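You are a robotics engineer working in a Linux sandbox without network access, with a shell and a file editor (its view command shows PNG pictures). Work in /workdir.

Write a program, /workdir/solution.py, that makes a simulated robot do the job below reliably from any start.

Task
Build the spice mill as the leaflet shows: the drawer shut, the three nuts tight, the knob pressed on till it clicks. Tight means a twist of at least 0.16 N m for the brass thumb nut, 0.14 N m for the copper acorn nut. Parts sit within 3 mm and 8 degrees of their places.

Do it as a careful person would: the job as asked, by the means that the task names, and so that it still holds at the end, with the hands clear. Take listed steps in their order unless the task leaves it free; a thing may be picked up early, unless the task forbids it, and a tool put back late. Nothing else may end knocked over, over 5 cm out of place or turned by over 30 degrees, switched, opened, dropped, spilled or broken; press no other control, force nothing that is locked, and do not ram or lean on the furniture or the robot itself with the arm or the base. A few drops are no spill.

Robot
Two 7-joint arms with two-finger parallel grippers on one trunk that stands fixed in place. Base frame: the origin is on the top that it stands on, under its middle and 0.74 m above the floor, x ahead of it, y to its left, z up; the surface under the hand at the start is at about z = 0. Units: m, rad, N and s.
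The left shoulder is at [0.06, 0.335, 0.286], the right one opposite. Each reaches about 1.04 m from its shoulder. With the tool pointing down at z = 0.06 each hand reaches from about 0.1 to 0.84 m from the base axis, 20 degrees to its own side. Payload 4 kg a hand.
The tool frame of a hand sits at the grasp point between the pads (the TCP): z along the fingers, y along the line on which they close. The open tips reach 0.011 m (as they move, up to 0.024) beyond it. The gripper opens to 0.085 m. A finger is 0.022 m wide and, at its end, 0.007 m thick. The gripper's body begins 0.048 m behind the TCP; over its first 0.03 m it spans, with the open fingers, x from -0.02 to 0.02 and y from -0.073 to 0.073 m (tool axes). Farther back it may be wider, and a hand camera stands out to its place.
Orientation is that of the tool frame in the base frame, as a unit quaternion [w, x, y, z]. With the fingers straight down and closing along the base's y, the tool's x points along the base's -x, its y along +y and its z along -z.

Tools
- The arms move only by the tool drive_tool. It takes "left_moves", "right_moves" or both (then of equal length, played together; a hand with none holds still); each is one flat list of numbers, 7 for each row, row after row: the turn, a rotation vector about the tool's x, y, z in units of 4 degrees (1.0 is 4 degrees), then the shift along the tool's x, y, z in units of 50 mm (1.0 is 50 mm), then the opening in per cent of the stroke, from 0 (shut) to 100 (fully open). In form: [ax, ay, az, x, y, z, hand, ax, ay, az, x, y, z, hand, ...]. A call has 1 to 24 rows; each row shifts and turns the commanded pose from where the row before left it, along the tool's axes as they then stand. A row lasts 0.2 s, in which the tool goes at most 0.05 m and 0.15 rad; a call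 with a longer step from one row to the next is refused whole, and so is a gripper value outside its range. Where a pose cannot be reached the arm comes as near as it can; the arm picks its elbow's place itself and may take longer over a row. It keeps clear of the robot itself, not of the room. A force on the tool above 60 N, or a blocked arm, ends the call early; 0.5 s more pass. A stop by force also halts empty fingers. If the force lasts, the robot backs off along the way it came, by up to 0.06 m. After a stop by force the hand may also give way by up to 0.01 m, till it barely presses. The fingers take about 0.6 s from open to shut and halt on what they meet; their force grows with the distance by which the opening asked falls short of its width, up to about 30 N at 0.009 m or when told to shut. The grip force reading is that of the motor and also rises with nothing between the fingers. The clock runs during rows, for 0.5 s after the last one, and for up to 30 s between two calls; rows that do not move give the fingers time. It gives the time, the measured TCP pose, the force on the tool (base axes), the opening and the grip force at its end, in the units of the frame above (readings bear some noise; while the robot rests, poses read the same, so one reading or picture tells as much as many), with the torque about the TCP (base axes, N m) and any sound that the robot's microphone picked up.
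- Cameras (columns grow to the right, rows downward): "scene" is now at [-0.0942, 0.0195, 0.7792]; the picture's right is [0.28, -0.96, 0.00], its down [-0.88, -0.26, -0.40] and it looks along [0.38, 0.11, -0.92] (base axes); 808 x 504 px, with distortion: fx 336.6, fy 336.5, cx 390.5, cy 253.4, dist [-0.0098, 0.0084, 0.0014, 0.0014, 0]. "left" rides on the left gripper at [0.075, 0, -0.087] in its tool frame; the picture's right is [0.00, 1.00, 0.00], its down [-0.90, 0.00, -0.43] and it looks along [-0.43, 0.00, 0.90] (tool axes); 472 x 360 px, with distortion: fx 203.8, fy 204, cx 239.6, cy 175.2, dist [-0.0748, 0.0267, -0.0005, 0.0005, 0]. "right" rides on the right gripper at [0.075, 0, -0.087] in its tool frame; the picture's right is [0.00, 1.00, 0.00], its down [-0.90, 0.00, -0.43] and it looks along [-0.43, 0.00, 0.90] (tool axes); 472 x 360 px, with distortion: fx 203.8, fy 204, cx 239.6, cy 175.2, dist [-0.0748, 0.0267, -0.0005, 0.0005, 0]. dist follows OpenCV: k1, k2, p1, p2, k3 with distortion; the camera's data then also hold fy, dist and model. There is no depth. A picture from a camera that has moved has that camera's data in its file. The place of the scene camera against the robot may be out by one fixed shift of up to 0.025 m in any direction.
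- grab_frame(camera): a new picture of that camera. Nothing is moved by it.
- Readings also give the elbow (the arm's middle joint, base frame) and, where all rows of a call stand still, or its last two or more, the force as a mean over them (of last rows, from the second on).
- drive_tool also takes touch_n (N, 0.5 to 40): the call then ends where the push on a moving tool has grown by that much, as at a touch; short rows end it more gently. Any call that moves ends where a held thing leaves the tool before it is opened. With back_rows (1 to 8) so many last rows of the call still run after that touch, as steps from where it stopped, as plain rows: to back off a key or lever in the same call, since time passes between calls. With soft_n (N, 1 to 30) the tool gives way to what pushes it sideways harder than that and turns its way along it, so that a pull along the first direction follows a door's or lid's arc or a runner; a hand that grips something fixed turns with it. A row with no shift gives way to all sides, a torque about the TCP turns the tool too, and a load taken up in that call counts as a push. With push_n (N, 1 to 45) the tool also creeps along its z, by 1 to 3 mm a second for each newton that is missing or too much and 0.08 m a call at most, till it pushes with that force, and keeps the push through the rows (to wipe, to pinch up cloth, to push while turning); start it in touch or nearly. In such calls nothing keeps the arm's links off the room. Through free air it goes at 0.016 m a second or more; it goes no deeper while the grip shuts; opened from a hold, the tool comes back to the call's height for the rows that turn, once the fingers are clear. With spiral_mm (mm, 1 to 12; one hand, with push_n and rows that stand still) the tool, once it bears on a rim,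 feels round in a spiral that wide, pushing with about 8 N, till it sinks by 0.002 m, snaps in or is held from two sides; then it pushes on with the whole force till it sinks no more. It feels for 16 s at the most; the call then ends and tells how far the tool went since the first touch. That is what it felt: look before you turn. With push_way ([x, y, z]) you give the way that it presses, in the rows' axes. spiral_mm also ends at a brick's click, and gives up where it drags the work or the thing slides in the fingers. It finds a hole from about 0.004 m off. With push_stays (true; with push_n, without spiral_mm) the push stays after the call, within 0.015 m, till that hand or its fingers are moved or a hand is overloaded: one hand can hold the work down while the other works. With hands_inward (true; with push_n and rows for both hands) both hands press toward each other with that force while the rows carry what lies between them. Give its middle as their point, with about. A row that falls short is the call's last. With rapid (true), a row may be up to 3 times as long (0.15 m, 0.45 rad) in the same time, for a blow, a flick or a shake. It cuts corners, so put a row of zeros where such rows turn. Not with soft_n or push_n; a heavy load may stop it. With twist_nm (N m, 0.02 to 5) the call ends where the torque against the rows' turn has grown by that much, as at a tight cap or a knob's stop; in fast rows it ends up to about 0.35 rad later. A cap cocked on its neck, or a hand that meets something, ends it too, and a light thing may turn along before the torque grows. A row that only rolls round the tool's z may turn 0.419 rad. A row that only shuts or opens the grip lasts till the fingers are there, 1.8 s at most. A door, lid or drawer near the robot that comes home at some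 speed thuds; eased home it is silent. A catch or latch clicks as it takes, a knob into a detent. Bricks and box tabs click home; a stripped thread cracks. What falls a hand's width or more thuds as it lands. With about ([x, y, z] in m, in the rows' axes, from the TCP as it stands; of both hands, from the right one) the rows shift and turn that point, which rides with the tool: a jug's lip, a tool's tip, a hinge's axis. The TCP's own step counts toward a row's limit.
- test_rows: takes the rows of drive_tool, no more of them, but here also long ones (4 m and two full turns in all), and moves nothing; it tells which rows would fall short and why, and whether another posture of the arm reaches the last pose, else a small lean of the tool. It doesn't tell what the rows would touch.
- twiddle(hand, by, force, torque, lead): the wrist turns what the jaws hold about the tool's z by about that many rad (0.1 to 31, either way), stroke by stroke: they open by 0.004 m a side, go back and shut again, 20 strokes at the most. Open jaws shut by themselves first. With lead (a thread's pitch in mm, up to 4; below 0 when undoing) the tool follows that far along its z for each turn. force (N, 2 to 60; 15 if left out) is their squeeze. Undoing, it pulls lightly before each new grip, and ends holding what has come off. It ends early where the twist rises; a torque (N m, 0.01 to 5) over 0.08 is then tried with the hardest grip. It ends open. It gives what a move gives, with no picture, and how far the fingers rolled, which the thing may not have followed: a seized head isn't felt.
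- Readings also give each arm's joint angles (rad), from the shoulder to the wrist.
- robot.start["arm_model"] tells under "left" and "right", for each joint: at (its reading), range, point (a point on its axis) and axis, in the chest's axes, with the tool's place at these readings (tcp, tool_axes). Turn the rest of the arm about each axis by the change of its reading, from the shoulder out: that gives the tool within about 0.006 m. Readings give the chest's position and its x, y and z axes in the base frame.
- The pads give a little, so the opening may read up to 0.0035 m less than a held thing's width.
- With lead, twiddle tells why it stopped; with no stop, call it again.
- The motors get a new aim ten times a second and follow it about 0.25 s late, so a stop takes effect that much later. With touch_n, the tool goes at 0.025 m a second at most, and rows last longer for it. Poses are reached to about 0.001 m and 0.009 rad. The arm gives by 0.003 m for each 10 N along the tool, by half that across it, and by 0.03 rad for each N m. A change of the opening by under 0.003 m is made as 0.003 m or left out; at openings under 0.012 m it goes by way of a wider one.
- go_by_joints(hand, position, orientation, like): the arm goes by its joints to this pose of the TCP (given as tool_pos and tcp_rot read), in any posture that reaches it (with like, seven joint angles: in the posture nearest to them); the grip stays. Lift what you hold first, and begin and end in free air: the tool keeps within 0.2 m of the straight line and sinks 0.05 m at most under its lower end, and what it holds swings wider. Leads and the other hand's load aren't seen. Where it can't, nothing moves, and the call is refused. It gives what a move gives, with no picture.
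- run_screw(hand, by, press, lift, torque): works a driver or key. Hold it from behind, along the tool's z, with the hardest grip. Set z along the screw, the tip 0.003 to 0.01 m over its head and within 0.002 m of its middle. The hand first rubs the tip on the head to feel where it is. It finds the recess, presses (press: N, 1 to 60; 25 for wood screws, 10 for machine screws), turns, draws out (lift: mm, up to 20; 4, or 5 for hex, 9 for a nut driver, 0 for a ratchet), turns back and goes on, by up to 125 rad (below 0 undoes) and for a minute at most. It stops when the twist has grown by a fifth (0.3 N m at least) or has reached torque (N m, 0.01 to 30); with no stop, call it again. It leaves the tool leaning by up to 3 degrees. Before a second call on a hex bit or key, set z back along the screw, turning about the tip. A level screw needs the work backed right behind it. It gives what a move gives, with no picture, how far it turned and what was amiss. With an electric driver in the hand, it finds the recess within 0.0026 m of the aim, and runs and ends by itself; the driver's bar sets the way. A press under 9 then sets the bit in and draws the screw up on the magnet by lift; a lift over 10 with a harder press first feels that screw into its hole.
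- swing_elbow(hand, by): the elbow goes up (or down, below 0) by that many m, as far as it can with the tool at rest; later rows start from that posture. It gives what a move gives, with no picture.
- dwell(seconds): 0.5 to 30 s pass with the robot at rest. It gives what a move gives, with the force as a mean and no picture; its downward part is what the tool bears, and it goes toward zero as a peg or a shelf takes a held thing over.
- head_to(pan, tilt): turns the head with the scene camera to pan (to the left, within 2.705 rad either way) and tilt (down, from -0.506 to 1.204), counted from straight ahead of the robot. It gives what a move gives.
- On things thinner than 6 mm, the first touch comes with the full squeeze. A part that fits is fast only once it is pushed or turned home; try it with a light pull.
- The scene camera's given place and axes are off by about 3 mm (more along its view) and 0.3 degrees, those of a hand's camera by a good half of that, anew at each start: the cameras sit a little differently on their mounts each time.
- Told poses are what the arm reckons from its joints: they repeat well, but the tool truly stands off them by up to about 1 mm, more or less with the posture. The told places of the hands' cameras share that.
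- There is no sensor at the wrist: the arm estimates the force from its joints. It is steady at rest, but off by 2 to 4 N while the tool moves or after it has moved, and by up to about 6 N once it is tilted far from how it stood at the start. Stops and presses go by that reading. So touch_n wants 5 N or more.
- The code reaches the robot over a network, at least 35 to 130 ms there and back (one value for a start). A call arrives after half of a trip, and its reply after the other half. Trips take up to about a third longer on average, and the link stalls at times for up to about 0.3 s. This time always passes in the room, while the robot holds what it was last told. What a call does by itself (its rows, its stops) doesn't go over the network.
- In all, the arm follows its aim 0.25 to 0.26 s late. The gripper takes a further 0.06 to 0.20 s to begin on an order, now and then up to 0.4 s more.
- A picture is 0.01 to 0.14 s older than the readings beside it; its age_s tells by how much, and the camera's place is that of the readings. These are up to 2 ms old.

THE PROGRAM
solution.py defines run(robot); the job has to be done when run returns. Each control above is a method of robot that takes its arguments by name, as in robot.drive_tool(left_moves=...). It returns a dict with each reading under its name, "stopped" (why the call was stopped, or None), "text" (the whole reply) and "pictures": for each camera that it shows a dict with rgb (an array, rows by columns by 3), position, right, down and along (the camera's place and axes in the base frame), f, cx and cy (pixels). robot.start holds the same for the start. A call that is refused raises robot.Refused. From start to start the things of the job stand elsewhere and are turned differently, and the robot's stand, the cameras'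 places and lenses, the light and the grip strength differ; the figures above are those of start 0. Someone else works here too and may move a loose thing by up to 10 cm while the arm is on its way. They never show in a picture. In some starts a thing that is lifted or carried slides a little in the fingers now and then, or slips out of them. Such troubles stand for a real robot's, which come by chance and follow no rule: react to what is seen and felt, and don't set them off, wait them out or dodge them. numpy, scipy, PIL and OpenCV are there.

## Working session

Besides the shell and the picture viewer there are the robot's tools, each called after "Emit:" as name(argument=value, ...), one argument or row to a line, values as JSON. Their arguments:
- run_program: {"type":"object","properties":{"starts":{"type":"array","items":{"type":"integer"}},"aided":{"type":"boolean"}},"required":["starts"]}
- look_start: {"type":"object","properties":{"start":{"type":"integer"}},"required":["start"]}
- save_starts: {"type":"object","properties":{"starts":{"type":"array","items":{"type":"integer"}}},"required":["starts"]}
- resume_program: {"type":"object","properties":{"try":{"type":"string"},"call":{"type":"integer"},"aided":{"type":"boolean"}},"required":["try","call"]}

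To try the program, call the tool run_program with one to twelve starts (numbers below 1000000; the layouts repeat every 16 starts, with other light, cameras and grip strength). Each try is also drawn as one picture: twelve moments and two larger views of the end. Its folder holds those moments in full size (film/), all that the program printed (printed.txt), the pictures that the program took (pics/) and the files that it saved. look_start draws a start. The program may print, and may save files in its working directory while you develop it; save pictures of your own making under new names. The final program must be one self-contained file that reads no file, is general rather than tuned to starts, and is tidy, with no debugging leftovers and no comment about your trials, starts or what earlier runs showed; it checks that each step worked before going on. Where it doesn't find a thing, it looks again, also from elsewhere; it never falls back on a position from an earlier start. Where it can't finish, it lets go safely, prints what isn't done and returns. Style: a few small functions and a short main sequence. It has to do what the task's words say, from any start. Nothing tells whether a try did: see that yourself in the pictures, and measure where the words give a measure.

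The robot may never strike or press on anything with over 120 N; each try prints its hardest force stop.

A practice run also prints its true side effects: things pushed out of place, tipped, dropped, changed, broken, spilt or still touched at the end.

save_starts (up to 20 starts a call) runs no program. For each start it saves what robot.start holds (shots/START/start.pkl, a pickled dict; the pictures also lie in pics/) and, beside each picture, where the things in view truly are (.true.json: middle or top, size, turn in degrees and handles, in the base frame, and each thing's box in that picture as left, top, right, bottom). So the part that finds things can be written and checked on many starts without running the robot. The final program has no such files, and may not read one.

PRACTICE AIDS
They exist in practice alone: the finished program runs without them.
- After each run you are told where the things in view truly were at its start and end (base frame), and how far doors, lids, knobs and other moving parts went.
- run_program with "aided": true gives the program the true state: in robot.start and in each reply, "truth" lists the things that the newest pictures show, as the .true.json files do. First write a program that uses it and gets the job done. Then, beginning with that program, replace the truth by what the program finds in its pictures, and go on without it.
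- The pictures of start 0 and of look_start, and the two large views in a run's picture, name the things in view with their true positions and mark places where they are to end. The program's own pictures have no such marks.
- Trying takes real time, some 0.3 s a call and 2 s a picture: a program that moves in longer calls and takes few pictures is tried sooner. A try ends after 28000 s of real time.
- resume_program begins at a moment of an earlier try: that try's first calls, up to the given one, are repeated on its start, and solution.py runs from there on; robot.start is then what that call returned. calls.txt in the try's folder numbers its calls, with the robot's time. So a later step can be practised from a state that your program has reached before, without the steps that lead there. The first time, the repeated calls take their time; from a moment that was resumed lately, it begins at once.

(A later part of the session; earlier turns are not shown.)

```bash
cd /workdir && cat src/a_geom.py src/b_shapes.py src/c_sight.py src/d_find.py
```

```text
"""Builds the spice mill of the leaflet with two arms.

Each part has a small 3-D model. It is found by laying the model's edges over those in the
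pictures, gripped in a way that also suits its seat, and lowered there by touch.
Poses are 4 x 4 matrices in the base frame; shapes are written in mm, all else in m.
"""
from collections import Counter, namedtuple
from contextlib import contextmanager, nullcontext, suppress
from dataclasses import dataclass
from functools import lru_cache
from itertools import product

import cv2
import numpy as np
from numpy.linalg import inv, norm
from scipy.spatial import KDTree
from scipy.spatial.transform import Rotation


class Trouble(Exception):
    """A step did not turn out as it should."""


# ---------------------------------------------------------------- poses

def shift(x=0.0, y=0.0, z=0.0):
    """A translation, or an array of them."""
    xyz = np.stack(np.broadcast_arrays(x, y, z), -1)
    pose = np.tile(np.eye(4), xyz.shape[:-1] + (1, 1))
    pose[..., :3, 3] = xyz
    return pose


def mm(x=0, y=0, z=0):
    return shift(*(np.divide(value, 1000) for value in (x, y, z)))


def motion(six):
    """The pose(s) for x, y, z and a rotation vector."""
    six = np.asarray(six, float)
    pose = shift(*six.T[:3])
    pose[..., :3, :3] = Rotation.from_rotvec(six[..., 3:]).as_matrix()
    return pose


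def turn(axis, degrees):
    """A rotation about 'x', 'y' or 'z', or an array of them."""
    return motion(np.multiply.outer(np.radians(degrees), np.eye(6)[3 + 'xyz'.index(axis)]))


def combos(*sets):
    """Every product of one pose from each set."""
    poses = np.eye(4)[None]
    for more in sets:
        poses = (poses[:, None] @ np.reshape(more, (1, -1, 4, 4))).reshape(-1, 4, 4)
    return poses


def moved(pose, points):
    return points @ np.swapaxes(pose[..., :3, :3], -1, -2) + pose[..., None, :3, 3]


def place(pose):
    return pose[..., :3, 3]


def heading(pose):
    return np.degrees(np.arctan2(pose[..., 1, 0], pose[..., 0, 0]))


def tilt(pose):
    return np.degrees(np.arccos(np.clip(pose[..., 2, 2], -1, 1)))


def rotvec(pose):
    return Rotation.from_matrix(pose[..., :3, :3]).as_rotvec()


def unit(vectors):
    return vectors / (norm(vectors, axis=-1, keepdims=True) + 1e-12)


def all_round(step):
    return turn('z', np.arange(0, 360, step))


def level(pose):
    return shift(*place(pose)) @ turn('z', heading(pose))


def upright(pose):
    """The pose set level on the table."""
    return shift(z=-pose[2, 3]) @ level(pose)


def rolled_level(pose):
    """The pose turned about its z till its x is level."""
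    return pose @ turn('z', -np.degrees(np.arctan2(pose[2, 0], pose[2, 1])))


SAME = np.eye(4)
DOWN = turn('y', 180)


# ---------------------------------------------------------------- shapes

CORNERS = [(1, 1), (-1, 1), (-1, -1), (1, -1)]


def loft(section, rings, x=0, y=0):
    """A solid as a grid of corners: the section scaled to each ring (half x, half y, z)."""
    return np.array([[(x + a * u, y + b * v, z) for u, v in section] for a, b, z in rings]) / 1000


def lathe(*profile, x=0, y=0):
    angles = np.arange(24) * np.pi / 12
    circle = 1.006 * np.c_[np.cos(angles), np.sin(angles)]
    return loft(circle, [(r, r, z) for r, z in profile], x, y)


def rod(radius, foot, top, x=0, y=0):
    return lathe((0, foot), (radius, foot), (radius, top), (0, top), x=x, y=y)


def block(wide, deep, foot, top, x=0, y=0, wall=0):
    """A block, or with a wall an open tray."""
    a, b = wide / 2, deep / 2
    lid = [(a - wall, b - wall, top), (a - wall, b - wall, wall), (0, 0, wall)] if wall else [(0, 0, top)]
    return loft(CORNERS, [(0, 0, foot), (a, b, foot), (a, b, top)] + lid, x, y)


def solid_edges(grid):
    """Each edge as its two ends and the normals of the two faces that meet there."""
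    ahead = np.roll(grid, -1, 1)
    normal = unit(np.cross(ahead[1:] - grid[:-1], grid[1:] - ahead[:-1]))
    return np.concatenate([np.stack([grid[1:], ahead[1:], normal, np.roll(normal, -1, 0)], 2),
                           np.stack([grid[:-1], grid[1:], normal, np.roll(normal, 1, 1)], 2)]).reshape(-1, 4, 3)


def edge_samples(solids, lines, spacing):
    """The edges cut into short stretches. Drawn lines get opposite normals, and so always show."""
    edges = [edge for grid in solids for edge in solid_edges(grid)]
    edges += [np.array([a, b, (1, 1, 1), (-1, -1, -1)]) / 1000 for line in lines for a, b in zip(line, line[1:])]
    for a, b, left, right in edges:
        count = int(np.ceil(norm(b - a) / spacing))
        for i in range(count):
            yield a + (b - a) * (i + 0.5) / count, (b - a) / count, left, right


def quads(grid):
    ahead = np.roll(grid, -1, 1)
    return np.stack([grid[:-1], ahead[:-1], ahead[1:], grid[1:]], 2).reshape(-1, 4, 3)


def surface(faces, spacing):
    """Points all over the faces."""
    points = []
    for a, b, c, d in faces:
        across, up = (2 + int(length / spacing) for length in (max(norm(b - a), norm(c - d)), norm(d - a)))
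        points.append(np.linspace(np.linspace(a, b, across), np.linspace(d, c, across), up).reshape(-1, 3))
    points = np.concatenate(points)
    return points[np.unique(np.round(points * 2 / spacing), axis=0, return_index=True)[1]]


def hidden(points, eye, triangles):
    """Which points lie behind one of the triangles, seen from the eye."""
    corners = triangles - eye
    corners = corners[np.linalg.det(corners) < -1e-13]
    weights = np.float32(points - eye) @ np.float32(inv(corners).transpose(2, 1, 0))
    return ((weights.min(0) > 0) & (weights.sum(0) > 1.006)).any(1)


class Shape:
    def __init__(self, *solids, lines=(), spacing=0.002):
        faces = np.reshape([face for grid in solids for face in quads(grid)], (-1, 4, 3))
        self.triangles = np.concatenate([faces[:, [0, 1, 2]], faces[:, [0, 2, 3]]])
        self.edges = np.array(list(edge_samples(solids, lines, 1.5 * spacing)))
        self.points = surface(faces, spacing) if solids else self.edges[:, 0]
        self.middle = (self.points.min(0) + self.points.max(0)) / 2
        self.round = len(solids) == 1 and solids[0].shape[1] > 4
        self.ends = np.array([self.points.min(0), self.points.max(0)]) * (not self.round, not self.round, 1)
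        self.radius = norm(self.points - self.middle, axis=1).max()

    def outline(self, eye):
        """Points, stretches and weights of the outlines and creases seen from the eye."""
        point, stretch, left, right = self.edges.transpose(1, 0, 2)
        shown = [((eye - point) * normal).sum(1) > 0 for normal in (left, right)]
        crease = shown[0] & shown[1] & ((left * right).sum(1) < 0.4)
        weight = (shown[0] != shown[1]) + 0.4 * crease
        keep = np.flatnonzero(weight)
        keep = keep[~hidden(point[keep], eye, self.triangles)]
        return point[keep], stretch[keep], weight[keep]


POSTS = [(60, 330), (60, -330), (-10, 0)]
SHEET = moved(turn('x', 62), block(420, 297, 0, 2, y=150))
PILLAR_HALF = [(3.6, 0), (8.5, 0), (8.5, 2), (6, 7), (6, 11.5), (8, 19)]
OPEN_FINGER = np.array([
    [(10.76, 49.48, -25), (10.61, 49.28, 6)], [(10.7, 44.05, -25), (10.7, 44.05, 6)],
    [(6, 42.66, 10.74), (-6, 42.66, 10.74)], [(-10.71, 42.73, 5), (-10.76, 42.64, -25)],
    [(9.19, 8.26, -48), (9.05, 15.52, -48)], [(5.5, 0.77, -47.92), (8.93, 7.47, -48)],
    [(19.52, 29.68, -48.97), (19.5, 20.4, -59.88)], [(19.47, 36.7, -58), (19.49, 31.29, -64.41)],
    [(13.31, 71.26, -47.91), (13.62, 71.64, -41.67)]])
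SHAPES = {
    'open hand': Shape(lines=[*OPEN_FINGER, *OPEN_FINGER * (1, -1, 1)], spacing=0.001),
    'box': Shape(block(132, 113, 0, 8), block(117, 100, 8, 62), block(127, 107, 62, 72), rod(20, 71.9, 72.1),
                 rod(3, 72, 127, x=50), rod(3, 72, 127, x=-50)),
    'drawer': Shape(block(56, 89, 0, 32, y=11.5, wall=4), block(68, 6, 0, 39, y=-36),
                    moved(turn('x', 90), lathe((0, 39), (3, 39), (3, 47), (7, 50), (7, 53), (4, 56), (0, 56), y=20))),
    'spindle': Shape(lathe((0, 0), (2.5, 1.5), (2.5, 8), (14.6, 8), (13.1, 15), (9.2, 22.7), (5.9, 28.5), (4.6, 28.5),
                           (4.6, 97), (4.2, 106), (3, 106), (3, 111), (0, 113))),
    'ring': Shape(lathe((16.3, 0), (18.8, 0), (18.8, 11.5), (24.1, 11.5), (24.1, 22), (16.55, 22), (16.3, 0))),
    'hopper': Shape(lathe((24.5, 0), (27, 0), (27, 10), (32, 22), (35.5, 33), (35.5, 37), (33.5, 37), (30, 22),
                          (25, 10), (16.5, 9), (16.5, 7), (24.5, 7), (24.5, 0))),
    'pillar': Shape(lathe(*PILLAR_HALF, *[(r, 41 - z) for r, z in PILLAR_HALF[::-1]], (3.6, 0))),
    'bridge': Shape(*[lathe((r, 0), (10, 0), (10, 8), (r, 8), (r, 0), x=x) for x, r in ((-50, 3.7), (0, 6), (50, 3.7))],
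                    block(36, 13.5, 0, 7, x=25), block(36, 13.5, 0, 7, x=-25)),
    'thumb nut': Shape(lathe((0, 9), (3, 9), (3, 0), (8, 0), (8, 4.3), (11.3, 4.3), (11.3, 12), (10.2, 14.3), (0, 15.2))),
    'crank': Shape(block(18, 18, 0, 9), block(58, 12, 0, 6, x=37), rod(9, 0, 9, x=72), rod(3, 9, 24, x=72),
                   lines=3 * [[(3.75 * u, 3.75 * v, 9.2) for u, v in CORNERS + CORNERS[:1]]]),
    'acorn nut': Shape(lathe((0, 9), (3, 9), (3, 0), (10, 0), (10, 11.5), (9.3, 13.2), (7.7, 19), (4.5, 22.7), (0, 24))),
    'knob': Shape(lathe((0, 0), (8.2, 0), (8.2, 6.7), (11, 12.5), (13.8, 18.2), (13.8, 23), (12.3, 26.2), (7, 30), (0, 31.2))),
    'board': Shape(block(170, 140, 0, 8), block(7, 80, 8, 18, x=-45, y=-25), block(7, 80, 8, 18, x=20, y=-25),
                   rod(17, 8, 22, x=50, y=45), spacing=0.003),
    'leaflet': Shape(SHEET, spacing=0.004),
    'robot': Shape(*[rod(55, 0, 400, x, y) for x, y in POSTS], spacing=0.005),
}


# ---------------------------------------------------------------- sight

class View:
    """A picture with its camera, and a field that tells how strong edges are and how they run."""

    def __init__(self, picture):
        self.pose = np.eye(4)
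        self.pose[:3] = np.array([picture[key] for key in ('right', 'down', 'along', 'position')]).T
        self.focal, self.centre = picture['f'] + 1j * picture['fy'], picture['cx'] + 1j * picture['cy']
        self.lens = picture['dist'][:4]
        self.free = np.pad(np.ones(np.subtract(picture['rgb'].shape[:2], 6), np.uint8), 3)
        light = np.log(cv2.GaussianBlur(np.float32(picture['rgb']), (0, 0), 0.6) + 25)
        self.colour = light @ np.float32([[1 / 3, 1, 0], [1 / 3, -1, 1], [1 / 3, 0, -1]])
        slope = (cv2.Scharr(self.colour, -1, 1, 0) + 1j * cv2.Scharr(self.colour, -1, 0, 1)) / 32
        field = (slope ** 2).sum(2)
        strength = np.sqrt(abs(field))
        field /= (cv2.dilate(strength, np.ones((3, 3))) + 2 * np.median(strength) + 0.004) ** 2
        self.field = np.dstack([field.real, field.imag])

    def pixels(self, points):
        """Where the points show, as column + i row."""
        x, y, z = np.moveaxis((points - place(self.pose)) @ self.pose[:3, :3], -1, 0)
        ray = (x + 1j * y) / np.maximum(z, 1e-3)
        k1, k2, p1, p2 = self.lens
        square = np.minimum(abs(ray) ** 2, 4)
        ray = ray * (1 + k1 * square + k2 * square ** 2) + 2 * square * (p2 + 1j * p1) + ray ** 2 * (p2 - 1j * p1)
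        return self.centre + ray.real * self.focal.real + 1j * ray.imag * self.focal.imag

    def clear_of(self, faces):
        """The part of the picture that none of these faces covers."""
        clear, pixels = np.ones_like(self.free), self.pixels(faces).round()
        for face in np.int32(np.dstack([pixels.real, pixels.imag])):
            cv2.fillConvexPoly(clear, face, 0)
        return clear


def sample(image, pixels):
    pixels = np.atleast_2d(pixels)
    return cv2.remap(image, np.float32(pixels.real), np.float32(pixels.imag), cv2.INTER_LINEAR)


@dataclass(eq=False)
class Thing:
    kind: str
    pose: np.ndarray

    @property
    def shape(self):
        return SHAPES[self.kind]

    @property
    def middle(self):
        return moved(self.pose, self.shape.middle)[0]

    @property
    def tipped(self):
        return tilt(self.pose) > 25 and self.kind != 'spindle'

    @property
    def points(self):
        return moved(self.pose, self.shape.points)

    @property
    def triangles(self):
        return moved(self.pose, self.shape.triangles)

    def shown(self, views, others):
        """How many pixels of its edges the views should show."""
        return sum(expected_edges(self, view, others)[2].sum() for view in views)


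def expected_edges(thing, view, others):
    """The thing's edges that the view should show: points, directions in the picture, weights."""
    eye = place(view.pose)
    point, stretch, weight = thing.shape.outline(moved(inv(thing.pose), eye)[0])
    point, end = moved(thing.pose, point), moved(thing.pose, point + stretch)
    keep = sample(view.free, view.pixels(point) + np.c_[[0, 2, -2, 2j, -2j]]).all(0)
    sight = unit(thing.middle - eye)
    for other in others:
        if other is not thing and norm(np.cross(other.middle - eye, sight)) < thing.shape.radius + other.shape.radius:
            keep &= ~hidden(point, eye, other.triangles)
    run = view.pixels(end[keep]) - view.pixels(point[keep]) + 1e-9
    return point[keep], run / abs(run), weight[keep] * abs(run)


def matcher(things, views, others, frame):
    """A function that rates small motions of the things (in the frame) by how well the edges then meet."""
    probes = frame @ motion(1e-4 * np.eye(6)) @ inv(frame)
    terms = []
    for view in views:
        point, run, weight = map(np.concatenate, zip(*[expected_edges(thing, view, others) for thing in things]))
        if len(point):
            pixels = view.pixels(point)
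            rates = (view.pixels(moved(probes, point)) - pixels) / 1e-4
            terms.append((view, np.complex64(pixels), np.complex64(rates), np.complex64(-weight * run.conj() ** 2)))
    length = sum(abs(wanted).sum() for *_, wanted in terms) + 15

    def rate(steps):
        return sum(((sample(view.field, pixels + np.complex64(steps) @ rates).view(np.complex64)[..., 0] @ wanted).real
                    for view, pixels, rates, wanted in terms), np.zeros(len(steps))) / length
    return rate


def align(things, views, leeway, others=(), frame=None, tries=1500):
    """The motion, within about the leeway, that best lays the things on the pictures; and its rating."""
    frame = shift(*things[0].middle) if frame is None else frame
    rate, chance = matcher(things, views, others, frame), np.random.default_rng(0)
    best, count = np.zeros((1, 6)), tries
    for spread in (0.6, 0.3, 0.2, 0.12, 0.07, 0.04, 0.02):
        steps = np.r_[best, chance.choice(best, count) + chance.normal(0, spread, (count, 6)) * np.sign(leeway)]
        rating = rate(steps * leeway) - 0.01 * (steps ** 2).sum(1)
        best, count = steps[np.argsort(-rating)[:12]], min(tries // 4, 250)
    return frame @ motion(best[0] * leeway) @ inv(frame), rating.max()


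def fit(thing, views, leeway, **options):
    """Lays one thing on the pictures and returns the rating."""
    change, rating = align([thing], views, np.array(leeway), **options)
    thing.pose = change @ thing.pose
    return rating


def camera_mount(picture):
    """Where a hand's camera sits in the tool's frame, told by how the open fingers show in it."""
    view, hand = View(picture), Thing('open hand', SAME)
    view.pose = shift(0.075, 0, -0.087) @ turn('y', -25.5) @ turn('z', 90)
    for leeway, tries in (((4, 4, 7, 0, 0, 0), 12000), ((1, 1, 1, 5, 5, 5), 1500), ((0.5, 0.5, 0.5, 4, 4, 4), 1500)):
        fit(hand, [view], np.array(leeway) / 1000, tries=tries)
    return inv(hand.pose) @ view.pose


# ---------------------------------------------------------------- finding things

HUES = GREY, RED, YELLOW = (0, 0), (0.17, 0.07), (0.13, 0.26)
# Large things first: the hue against the table's, and the tilts at which the thing may come to rest.
LOOKS = {'box': (RED, [0]), 'board': (YELLOW, [0]), 'drawer': (RED, [0]), 'hopper': (YELLOW, [0, 77, 180]),
         'bridge': (YELLOW, [0]), 'ring': (GREY, [0, 80, 180]), 'spindle': (GREY, [97, 85, 60, 35]),
         'crank': (GREY, [0]), 'knob': (GREY, [0, 73, 180]), 'pillar': (RED, [0, 90]),
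         'acorn nut': (RED, [0, 90, 106]), 'thumb nut': (YELLOW, [0, 62, 90, 180])}
ON_RAILS = shift(-0.012, [-0.05, -0.035, -0.02], 0.018)


def resting(kind, degrees, step):
    """The poses of such a thing that lies at this tilt with its middle over the origin, all round in steps."""
    shape = SHAPES[kind]
    pose = turn('x', degrees) @ shift(*-shape.middle)
    pose[2, 3] -= moved(pose, shape.points)[:, 2].min()
    return all_round(360 if shape.round and degrees in (0, 180) else step) @ pose


def rate(thing, views, others, tries):
    """Lays a thing at rest on the pictures and returns the rating, less a little if it has tipped over."""
    lying = 10 < tilt(thing.pose) < 170
    rocking = 0.2 * (thing.kind == 'spindle') + 0.03 * lying
    rating = fit(thing, views, (0.008, 0.008, 0.0005 + 0.025 * rocking, rocking, rocking, 0.12), others=others, tries=tries)
    if thing.shape.round:
        thing.pose = rolled_level(thing.pose)
    return rating - 0.03 * thing.tipped


def find_leaflet(view):
    """The leaflet is the sheet that faces the robot and is brighter than its surroundings on all sides."""
    poses = np.float32(combos(shift(*np.mgrid[0.2:1:0.015, -0.7:0.7:0.015]), all_round(4)))
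    poses = poses[(place(poses) * poses[:, :3, 1]).sum(1) > 0.05]
    border = np.linspace(SHEET[1], np.roll(SHEET[1], 1, 0), 6, endpoint=False).reshape(-1, 3)
    inward, light = 0.07 * (SHEET[0, 0] - border), cv2.GaussianBlur(view.colour[..., 0], (0, 0), 1.5)
    score = []
    for some in np.array_split(poses, 20):
        inside, outside = (sample(light, view.pixels(moved(some, border + side * inward))) for side in (1, -1))
        score.extend((np.clip(inside - outside, 0, 0.15) * (outside > 3)).mean(1))
    found = [Thing('leaflet', pose) for pose in poses[np.argsort(score)[-15:]]]
    ratings = [[fit(leaflet, [view], (far, far, far / 3, 0, 0, 4 * far)) for far in (0.02, 0.006)][-1] for leaflet in found]
    return found[np.argmax(ratings)] if max(ratings) > 0.2 else None


def likeness(view, hue):
    """For each pixel, how much it stands out from the table in that hue."""
    colour = view.colour - np.median(view.colour[view.free > 0], 0)
    relief = cv2.morphologyEx(colour[..., 0], cv2.MORPH_GRADIENT, np.ones((3, 3)))
    relief = cv2.morphologyEx(np.maximum(relief - np.median(relief), 0), cv2.MORPH_CLOSE, np.ones((7, 7)))
    depth = norm(colour[..., 1:], axis=2)
    tint = colour[..., 1:] / np.maximum(depth / 0.28, 1)[..., None]
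    contrast = np.minimum((relief / 0.12) ** 2 + (depth / 0.1) ** 2, 1)
    return np.float32(view.free * contrast * np.exp(-((tint - hue) ** 2).sum(2) / 0.12 ** 2))


class Search:
    """Finds things in a set of views, one after the other; what is found is then left out of the pictures."""
    STEP, LAYER, LAYERS = 0.004, 0.012, 8

    def __init__(self, views, known, area):
        self.views, self.known, self.area = views, [], area
        self.ground = moved(area, np.stack(np.mgrid[-0.68:0.68:self.STEP, -0.68:0.28:self.STEP, 0:1], -1)[:, :, 0])
        layers = np.concatenate([self.ground + (0, 0, (i + 0.5) * self.LAYER) for i in range(self.LAYERS)])
        self.pixels = [np.complex64(view.pixels(layers)) for view in views]
        self.images = [np.dstack([*(likeness(view, hue) for hue in HUES), view.free]) for view in views]
        for thing in known:
            self.add(thing)

    def add(self, thing):
        self.known.append(thing)
        channels = [HUES.index(LOOKS[thing.kind][0]), 3] if thing.kind in LOOKS else slice(4)
        for view, image in zip(self.views, self.images):
            image[..., channels] *= cv2.erode(view.clear_of(thing.triangles), np.ones((5, 5)))[..., None]

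    def volume(self, channel):
        """How much each spot over the table shows in one hue, in the views that see it."""
        total = sum(sample(np.dstack([image[..., channel], np.maximum(image[..., channel], image[..., 3])]), pixels)
                    for image, pixels in zip(self.images, self.pixels))
        return (total[..., 0] / (total[..., 1] + 0.7)).reshape(self.LAYERS, *self.ground.shape[:2])

    def guesses(self, kind):
        """Poses of such a thing at rest, and how well each fills a blot of its hue."""
        (hue, tilts), shape = LOOKS[kind], SHAPES[kind]
        volume, top = self.volume(HUES.index(hue)), np.maximum(Heights(self.known).top[cells(self.ground)], 0)
        spots = np.flatnonzero(np.pad(volume[:5].max(0)[28:-28, 28:-28] > 0.25, 28))
        blur = np.ptp(shape.points[:, 1]) / self.STEP / 1.5
        volume = np.ravel([layer - 0.8 * cv2.GaussianBlur(layer, (0, 0), blur) for layer in volume])
        probes, scores, poses = np.random.default_rng(0).choice(shape.points, 60), [], []
        for degrees in tilts:
            for pose in resting(kind, degrees, 10):
                x, y, z = np.float32(moved(pose, probes)).T
                under = spots[:, None] + np.int32(np.round(x / self.STEP) * top.shape[1] + np.round(y / self.STEP))
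                lift = np.maximum((top.ravel()[under] - z).max(1), 0)
                layer = np.minimum(np.int32((z + lift[:, None]) / self.LAYER), self.LAYERS - 1)
                score = volume[layer * top.size + under].mean(1) * (lift < 0.08)
                best = np.argsort(-score)[:300]
                scores.extend(score[best])
                poses.extend(shift(*self.ground.reshape(-1, 3)[spots[best], :2].T, lift[best]) @ turn('z', heading(self.area)) @ pose)
        return np.reshape(poses, (-1, 4, 4)), np.array(scores)

    def candidates(self, kind):
        """The best guesses, with fewer of those that lie close together."""
        (poses, scores), shape = self.guesses(kind), SHAPES[kind]
        ends = moved(poses, shape.ends)
        for _ in range(16 + 12 * len(LOOKS[kind][1])):
            if scores.max(initial=0) > 0.08:
                yield Thing(kind, poses[scores.argmax()])
                apart = norm(ends - ends[scores.argmax()], axis=2).max(1)
                scores *= np.select([apart < 0.008 + 0.1 * shape.radius, apart < 0.02 + 2 * shape.radius], [0, 0.95], 1)
        yield from (Thing(kind, pose) for thing in self.known if (kind, thing.kind) == ('bridge', 'board') for pose in thing.pose @ ON_RAILS)

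    def find(self, kind):
        """The thing of that kind whose edges fit best, or None. One of which little would show counts less."""
        found = sorted(self.candidates(kind), key=lambda thing: rate(thing, self.views, self.known, 400))[-6:]
        found += [Thing(kind, best.pose @ shift(*2 * best.shape.points.mean(0)[:2]) @ turn('z', 180)) for best in found[-1:]]
        ratings = np.array([rate(thing, self.views, self.known, 3000) for thing in found])
        ratings *= np.sqrt([thing.shown(self.views, self.known) / (thing.shown(self.views, []) + 150) for thing in found])
        if max(ratings, default=0) > 0.15:
            self.add(found[np.argmax(ratings)])
            return self.known[-1]
```

```bash
cd /workdir && cat src/e_arms.py
```

```text
# ---------------------------------------------------------------- arms

STROKE, PLAY, SLIDE, WIND = 0.0853, 0.011, 0.022, 1.8
UPPER_ARM, FOREARM, WRIST = 0.4208, 0.3143, 0.3095
READY, PARKED = (0.25, 1.42, 0, 1.47, 0), (-0.2, 0.9, 0, 1.5, 0)
MARGINS = np.array([0.002, 0.004, 0.008, 0.016, 0.06])
CELL = 0.002
ENDWAYS = turn('x', [90, 270])


def fingertip(opening):
    """How far the fingertips reach beyond the TCP."""
    return np.interp(opening, [0, 0.017, 0.03, 0.043, 0.06, 0.072, STROKE], [0.0241, 0.0245, 0.0238, 0.0223, 0.0192, 0.016, 0.011])


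def hand_solids(opening):
    """The two fingers, the palm, the body and the cameras, in the tool's frame."""
    half, tip = 500 * opening, 1000 * fingertip(opening)
    sections = [(19.5, 4, 68, -78), (17, half - 1, half + 31, tip - 49), (19.5, half + 1, half + 17, tip - 41),
                (11, half, half + 17, tip - 38), (11, half, half + 14, tip - 20), (11, half, half + 7.5, tip - 10), (11, half, half + 7.5, tip)]
    finger = np.array([[(x, outer, z), (-x, outer, z), (-x, inner, z), (x, inner, z)] for x, inner, outer, z in sections]) / 1000
    return [finger, finger * (-1, -1, 1), loft(CORNERS, [(20, 27, -78), (20, 27, -56), (11, 27, -48), (0, 0, -48)]),
            block(76, 84, -150, -76), block(48, 46, -118, -74, x=78), block(60, 100, -190, -130, x=60)]


@lru_cache(None)
def hand_points(opening):
    return np.float32(np.concatenate([surface(quads(grid), 0.007 if i < 2 else 0.01) for i, grid in enumerate(hand_solids(opening))]))


# Where a part may be gripped, how wide it is there, and how far the fingertips go past that spot; the best place first.
GRIPS = {
    'box': [(combos(all_round(180), mm(0, 37, 67), all_round(180)), 33.5, 8)],
    'drawer': [(mm(0, -13, 23) @ turn('z', [90, 270]), 56.1, 11)],
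    'spindle': [(mm(z=[62, 48, 78, 90]), 9.5, 5), (mm(z=12), 29.5, 7)],
    'ring': [(mm(z=19), 49.3, 5), (mm(z=13), 49.3, 4)],
    'hopper': [(mm(z=33), 71, 8), (mm(z=3), 54.5, 5)],
    'pillar': [(mm(z=29), 16.3, 12), (mm(z=20.5), 16.3, 5), (mm(z=20.5) @ ENDWAYS, 41, 5)],
    'bridge': [(mm(z=4), 20.5, 5), (mm([25, -25], 0, 4), 13.5, 2), (mm([50, -50], 0, 4), 20.5, 3)],
    'thumb nut': [(mm(z=9), 22.5, 5), (mm(z=7.6) @ ENDWAYS, 15.2, 3)],
    'crank': [(mm(z=6) @ all_round(180), 18, 3.5), (combos(mm([30, 48], 0, 5), all_round(180)), 12, 3)],
    'acorn nut': [(mm(z=8), 20.5, 5), (mm(z=12) @ ENDWAYS, 24, 3)],
    'knob': [(mm(z=20), 28.8, 10), (mm(z=15.6) @ ENDWAYS, 31.2, 3)],
}
Grips = namedtuple('Grips', 'poses widths costs')


@lru_cache(None)
def grips(kind):
    """The tool's poses on a part, at all slants that keep the hand itself off the part."""
    part, found = KDTree(SHAPES[kind].points), []
    for rank, (spots, width, depth) in enumerate(GRIPS[kind]):
        body, tip = hand_points(width / 1000 + PLAY), fingertip(width / 1000)
        if kind == 'box':  # one finger goes into its hole, which the shape lacks
            body = body[body[:, 2] < tip - 0.02]
        for spot, slant, shallow in product(spots.reshape(-1, 4, 4), range(-150, 151, 15), (0, 1, -1)):
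            pose = spot @ turn('y', slant) @ DOWN @ mm(6 * shallow * np.sign(slant), 0, depth * (1 - 0.3 * abs(shallow))) @ shift(z=-tip)
            if part.query(moved(pose, body), distance_upper_bound=0.01)[0].min() > 0.0035:
                found.append((pose, width / 1000, 2 * rank + (0, 0.7, 2)[shallow] + abs(slant) / 45))
    return Grips(*map(np.array, zip(*found)))


def twins(kind):
    """The turns that leave a part as it was."""
    ends = [SAME, mm(z=41) @ DOWN] if kind == 'pillar' else SAME
    return combos(all_round(15 if SHAPES[kind].round else 180 if kind == 'bridge' else 360), ends)


def cells(points):
    """The rows and columns of the height map under the points."""
    return np.clip(np.int32((points[..., 0] + 0.3) / CELL), 0, 749), np.clip(np.int32((points[..., 1] + 1) / CELL), 0, 999)


class Heights:
    """A map of how high everything stands, grown by each of the margins; and what can't be passed over."""

    def __init__(self, things):
        top, self.wall = np.full((750, 1000), -1, np.float32), np.array([0, 0, 0, -9])
        for thing in things:
            if thing.kind != 'robot':
                np.maximum.at(top, cells(thing.points), thing.points[:, 2])
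            if thing.kind == 'leaflet':
                self.wall = inv(thing.pose @ shift(y=0.21))[1]
        self.top, self.grown = top, []
        for margin in MARGINS:
            size = 2 * round(margin / CELL) + 1
            kind = cv2.MORPH_ELLIPSE if 3 < size < 20 else cv2.MORPH_RECT
            self.grown.append(cv2.dilate(top, cv2.getStructuringElement(kind, (size, size))) + margin)

    def gap(self, points, grade):
        """For each set of points, how far it could sink and still keep that margin."""
        return (points[..., 2] - self.grown[grade][cells(points)]).min(-1)

    def room(self, points, tall=1.0):
        """For each set of points, how far it is from the wall behind the leaflet and from the robot's posts, taken as so tall."""
        x, y, z = np.moveaxis(points, -1, 0)
        posts = [np.maximum(np.hypot(x - a / 1000, y - b / 1000) - 0.045, z - tall) for a, b in POSTS]
        return np.min([-(points @ self.wall[:3] + self.wall[3]), *posts], (0, -1))

    def risk(self, poses, points):
        """A cost for the points at each of the poses: 0 if well clear, infinite if they touch."""
        points = moved(np.float32(poses), points)
        risk = np.select([self.gap(points, grade) < 0 for grade in range(4)], [np.inf, 3, 1, 0.3], 0)
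        return np.where((points[..., 2].min(-1) < 0.001) | (self.room(points) < 0.02), np.inf, risk)


class Hand:
    """An arm with its gripper and camera. Its joints are reckoned with the elbow straight up."""

    def __init__(self, robot, side):
        self.robot, self.side, self.reading = robot, side, robot.start
        self.index, self.sign = (0, 1) if side == 'left' else (1, -1)
        self.shoulder = np.array([0.06, 0.33 * self.sign, 0.286])
        self.mount = camera_mount(robot.start['pictures'][side])
        self.asked, self.parked, self.home = STROKE, False, 0.0
        self.load, self.grip, self.width = None, SAME, 0.0
        self.clicked, self.by_wall = False, False
        self.aim, self.misses = SAME, []  # where it last went, and where this step has gone wrong before

    @property
    def pose(self):
        pose = shift(*self.reading[self.side + '_tool_pos'])
        pose[:3, :3] = Rotation.from_quat(np.roll(self.reading[self.side + '_tcp_rot'], -1)).as_matrix()
        return pose

    @property
    def opening(self):
        return self.reading[self.side + '_opening']

    @property
    def roll(self):
        return self.sign * self.reading[self.side + '_joint angles'][6]

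    def joints(self, tools):
        x, y, z = (place(tools) - WRIST * tools[..., :3, 2] - self.shoulder).T
        swing, out = np.arctan2(y, x), np.hypot(x, y)
        bend = np.arccos(np.clip((out ** 2 + z ** 2 - UPPER_ARM ** 2 - FOREARM ** 2) / (2 * UPPER_ARM * FOREARM), -1, 1))
        lean = np.arctan2(out, z) - np.arctan2(FOREARM * np.sin(bend), UPPER_ARM + FOREARM * np.cos(bend))
        wrist = turn('y', -np.degrees(lean + bend)) @ turn('z', -np.degrees(swing)) @ tools
        return np.stack([swing * self.sign, lean, bend, np.arctan2(wrist[..., 1, 2], wrist[..., 0, 2]),
                         np.radians(tilt(wrist)), np.arctan2(-wrist[..., 2, 1], wrist[..., 2, 0])], -1)

    def tool(self, joints):
        swing, lean, bend, twist, nod, roll = np.degrees(joints).T
        return (shift(*self.shoulder) @ turn('z', swing * self.sign) @ turn('y', lean) @ shift(z=UPPER_ARM) @ turn('y', bend)
                @ shift(z=FOREARM) @ turn('z', twist) @ turn('y', nod) @ shift(z=WRIST) @ turn('z', roll + 180))

    def strain(self, tools, heights):
        """A cost for each tool pose: infinite where the arm can't take it or would touch something."""
        swing, lean, bend, twist, nod, roll = self.joints(tools).T
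        wrist = place(tools) - WRIST * tools[:, :3, 2]
        elbow = self.shoulder + UPPER_ARM * np.c_[np.sin(lean) * np.cos(swing), np.sin(lean) * np.sin(swing) * self.sign, np.cos(lean)]
        links = np.r_[np.linspace(wrist + 0.15 * tools[:, :3, 2], wrist, 4), np.linspace(wrist, elbow, 6)].swapaxes(0, 1)
        able = ((bend > 0.3) & (bend < 2.45) & (lean > 0.05) & (abs(swing) < 1.9) & (abs(twist) < 2.2) & (nod > 0.15) & (nod < 1.95)
                & (abs(roll) < 2.75) & (heights.gap(links, 4) > 0) & (heights.room(links, 0.4) > 0.06) & (wrist[:, 2] > 0.07))
        slant = (180 - tilt(tools)) / 45
        cost = (roll / 2.6) ** 4 + (twist / 1.8) ** 2 + ((bend - 1.45) / 1.05) ** 6 + slant ** 2 + slant
        cost += sum(3 * (norm((tools - miss) * (2, 2, 2, 8), axis=(1, 2)) < 1.5) for miss in self.misses)
        return np.where(able, cost, np.inf)

    def call(self, name, **arguments):
        self.reading = getattr(self.robot, name)(**arguments)
        self.clicked |= 'heard: snap' in self.reading['text']
        if self.load and self.opening < self.width - 0.006:
            kind, self.load = self.load.kind, None
            raise Trouble(f'the {kind} slipped out of the fingers')
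        return self.reading['stopped']

    def drive(self, *poses, step=0.04, swing=0.13, **options):
        """Goes straight from pose to pose. Returns why it was stopped, if it was."""
        rows, now = [], self.pose
        for pose in poses:
            spin, way = rotvec(inv(now) @ pose), place(pose) - place(now)
            count = int(max(norm(way) / step, norm(spin) / swing)) + 1
            for i in range(count):
                axes = now[:3, :3] @ Rotation.from_rotvec(spin * i / count).as_matrix()
                rows.append([*np.degrees(spin) / 4 / count, *way @ axes / 0.05 / count, 100 * self.asked / STROKE])
            now = pose
        for first in range(0, len(rows), 24):
            if self.call('drive_tool', **{self.side + '_moves': np.ravel(rows[first:first + 24]).tolist()}, **options):
                break
        return self.reading['stopped']

    def rise(self, height, **options):
        return self.drive(shift(z=height) @ self.pose, **options)

    def press(self, force, rows=2, **options):
        """Pushes straight down."""
        self.drive(*[self.pose] * rows, push_n=force, push_way=(-self.pose[2, :3]).tolist(), **options)

    def open_to(self, opening):
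        self.asked = min(opening, STROKE)
        self.drive(self.pose)

    def screw(self, height, torque):
        """Gives a nut one stroke and goes back, open, to that height. Returns the turn, and whether a twist ended it."""
        stopped = self.call('twiddle', hand=self.side, by=max(WIND - self.roll, 0.2), lead=1.0, torque=torque)
        turned, self.asked = self.reading['fingers rolled'], self.opening
        if not 0.026 < self.opening < 0.04:
            raise Trouble('the fingers lost the nut')
        self.wind_back(height)
        return turned, bool(stopped)

    def try_nut(self, height, torque):
        """Whether a nut holds against that twist, in the hardest grip."""
        opening = self.asked
        self.open_to(0)
        stopped = self.drive(self.pose @ turn('z', 45), swing=0.12, twist_nm=torque)
        self.open_to(opening)
        self.wind_back(height)
        return bool(stopped)

    def wind_back(self, height):
        self.drive(*self.pose @ turn('z', np.degrees(-WIND - self.roll) * np.array([0.5, 1])), swing=0.3)
        self.raise_elbow()
        self.settle(shift(z=height) @ upright(self.pose @ DOWN) @ DOWN)

    def raise_elbow(self):
        """The elbow sags sideways as the tool turns; beside the wall there is little room for that."""
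        if abs(self.reading[self.side + '_joint angles'][2]) > (0.2 if self.by_wall else 0.7):
            with suppress(self.robot.Refused):
                self.call('swing_elbow', hand=self.side, by=0.3)

    def settle(self, pose):
        """Takes out what a move has left over."""
        for _ in range(4):
            if norm(place(pose) - place(self.pose)) > 0.0006:
                self.drive(shift(*0.25 * (place(self.pose) - place(pose))) @ pose)

    def headroom(self, poses, heights):
        """How much higher than these poses the hand and its load are clear of everything."""
        load = moved(self.grip, self.load.shape.points) if self.load else np.zeros((0, 3))
        points = moved(poses, np.r_[hand_points(round(self.opening, 3)), load])
        return np.clip(np.maximum(-heights.gap(points, 3), 0.02 - points[..., 2].min(-1)), 0, 0.3)

    def ways(self, goal, heights):
        """Paths to the goal, from a wide swing to a straight line, each lifted as far as is needed."""
        ends = self.joints(np.array([self.pose, goal]))
        ends[0, 5] = np.unwrap([self.roll, ends[0, 5]])[1]
        swing = self.tool(np.linspace(*ends, 3 + int(abs((ends[1] - ends[0]) * (30, 30, 15, 8, 8, 6)).max())))
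        line = np.linspace(place(self.pose), place(goal), len(swing))
        for bow in (1, 0.5, 0):
            way = swing.copy()
            way[:, :3, 3] = line + (place(swing) - line) * (bow, bow, 0)
            high = way[:, 2, 3] + self.headroom(shift(z=-SLIDE * bool(self.load)) @ way, heights)
            high = np.minimum(np.maximum.accumulate(high), np.maximum.accumulate(high[::-1])[::-1])
            way[:, 2, 3] = [high[max(i - 2, 0):i + 3].max() for i in range(len(way))]
            yield way

    def travel(self, goal, heights):
        """Takes the hand and its load over everything to the goal."""
        self.aim = goal
        way = min(self.ways(goal, heights), key=lambda way: np.minimum(self.strain(way, heights), 30).mean() + 20 * way[:, 2, 3].mean()
                  + 30 * (heights.room(moved(way, hand_points(STROKE))) < 0.02).mean())
        for stretch in np.split(way, range(1, len(way), 5 if self.by_wall else 24)):
            if self.drive(*stretch) or norm(place(stretch[-1]) - place(self.pose)) > 0.03:
                raise Trouble(f'the {self.side} arm was held up on its way')
            self.raise_elbow()
        if self.drive(goal, step=0.025):
            raise Trouble(f'the {self.side} hand met something on its way down')

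    def fold(self, posture):
        pose = self.tool([self.home, *posture])
        self.call('go_by_joints', hand=self.side, position=place(pose).tolist(), like=[-self.home, posture[0], 0, *posture[1:]],
                  orientation=np.roll(Rotation.from_matrix(pose[:3, :3]).as_quat(), 1).tolist())
        self.parked = posture is PARKED

    def look(self):
        picture = self.robot.grab_frame(camera=self.side)['pictures'][self.side]
        view = View(picture)
        view.pose = self.pose @ self.mount
        for grid in hand_solids(self.opening)[:4]:
            view.free &= view.clear_of(moved(self.pose, quads(grid)))
        return view
```

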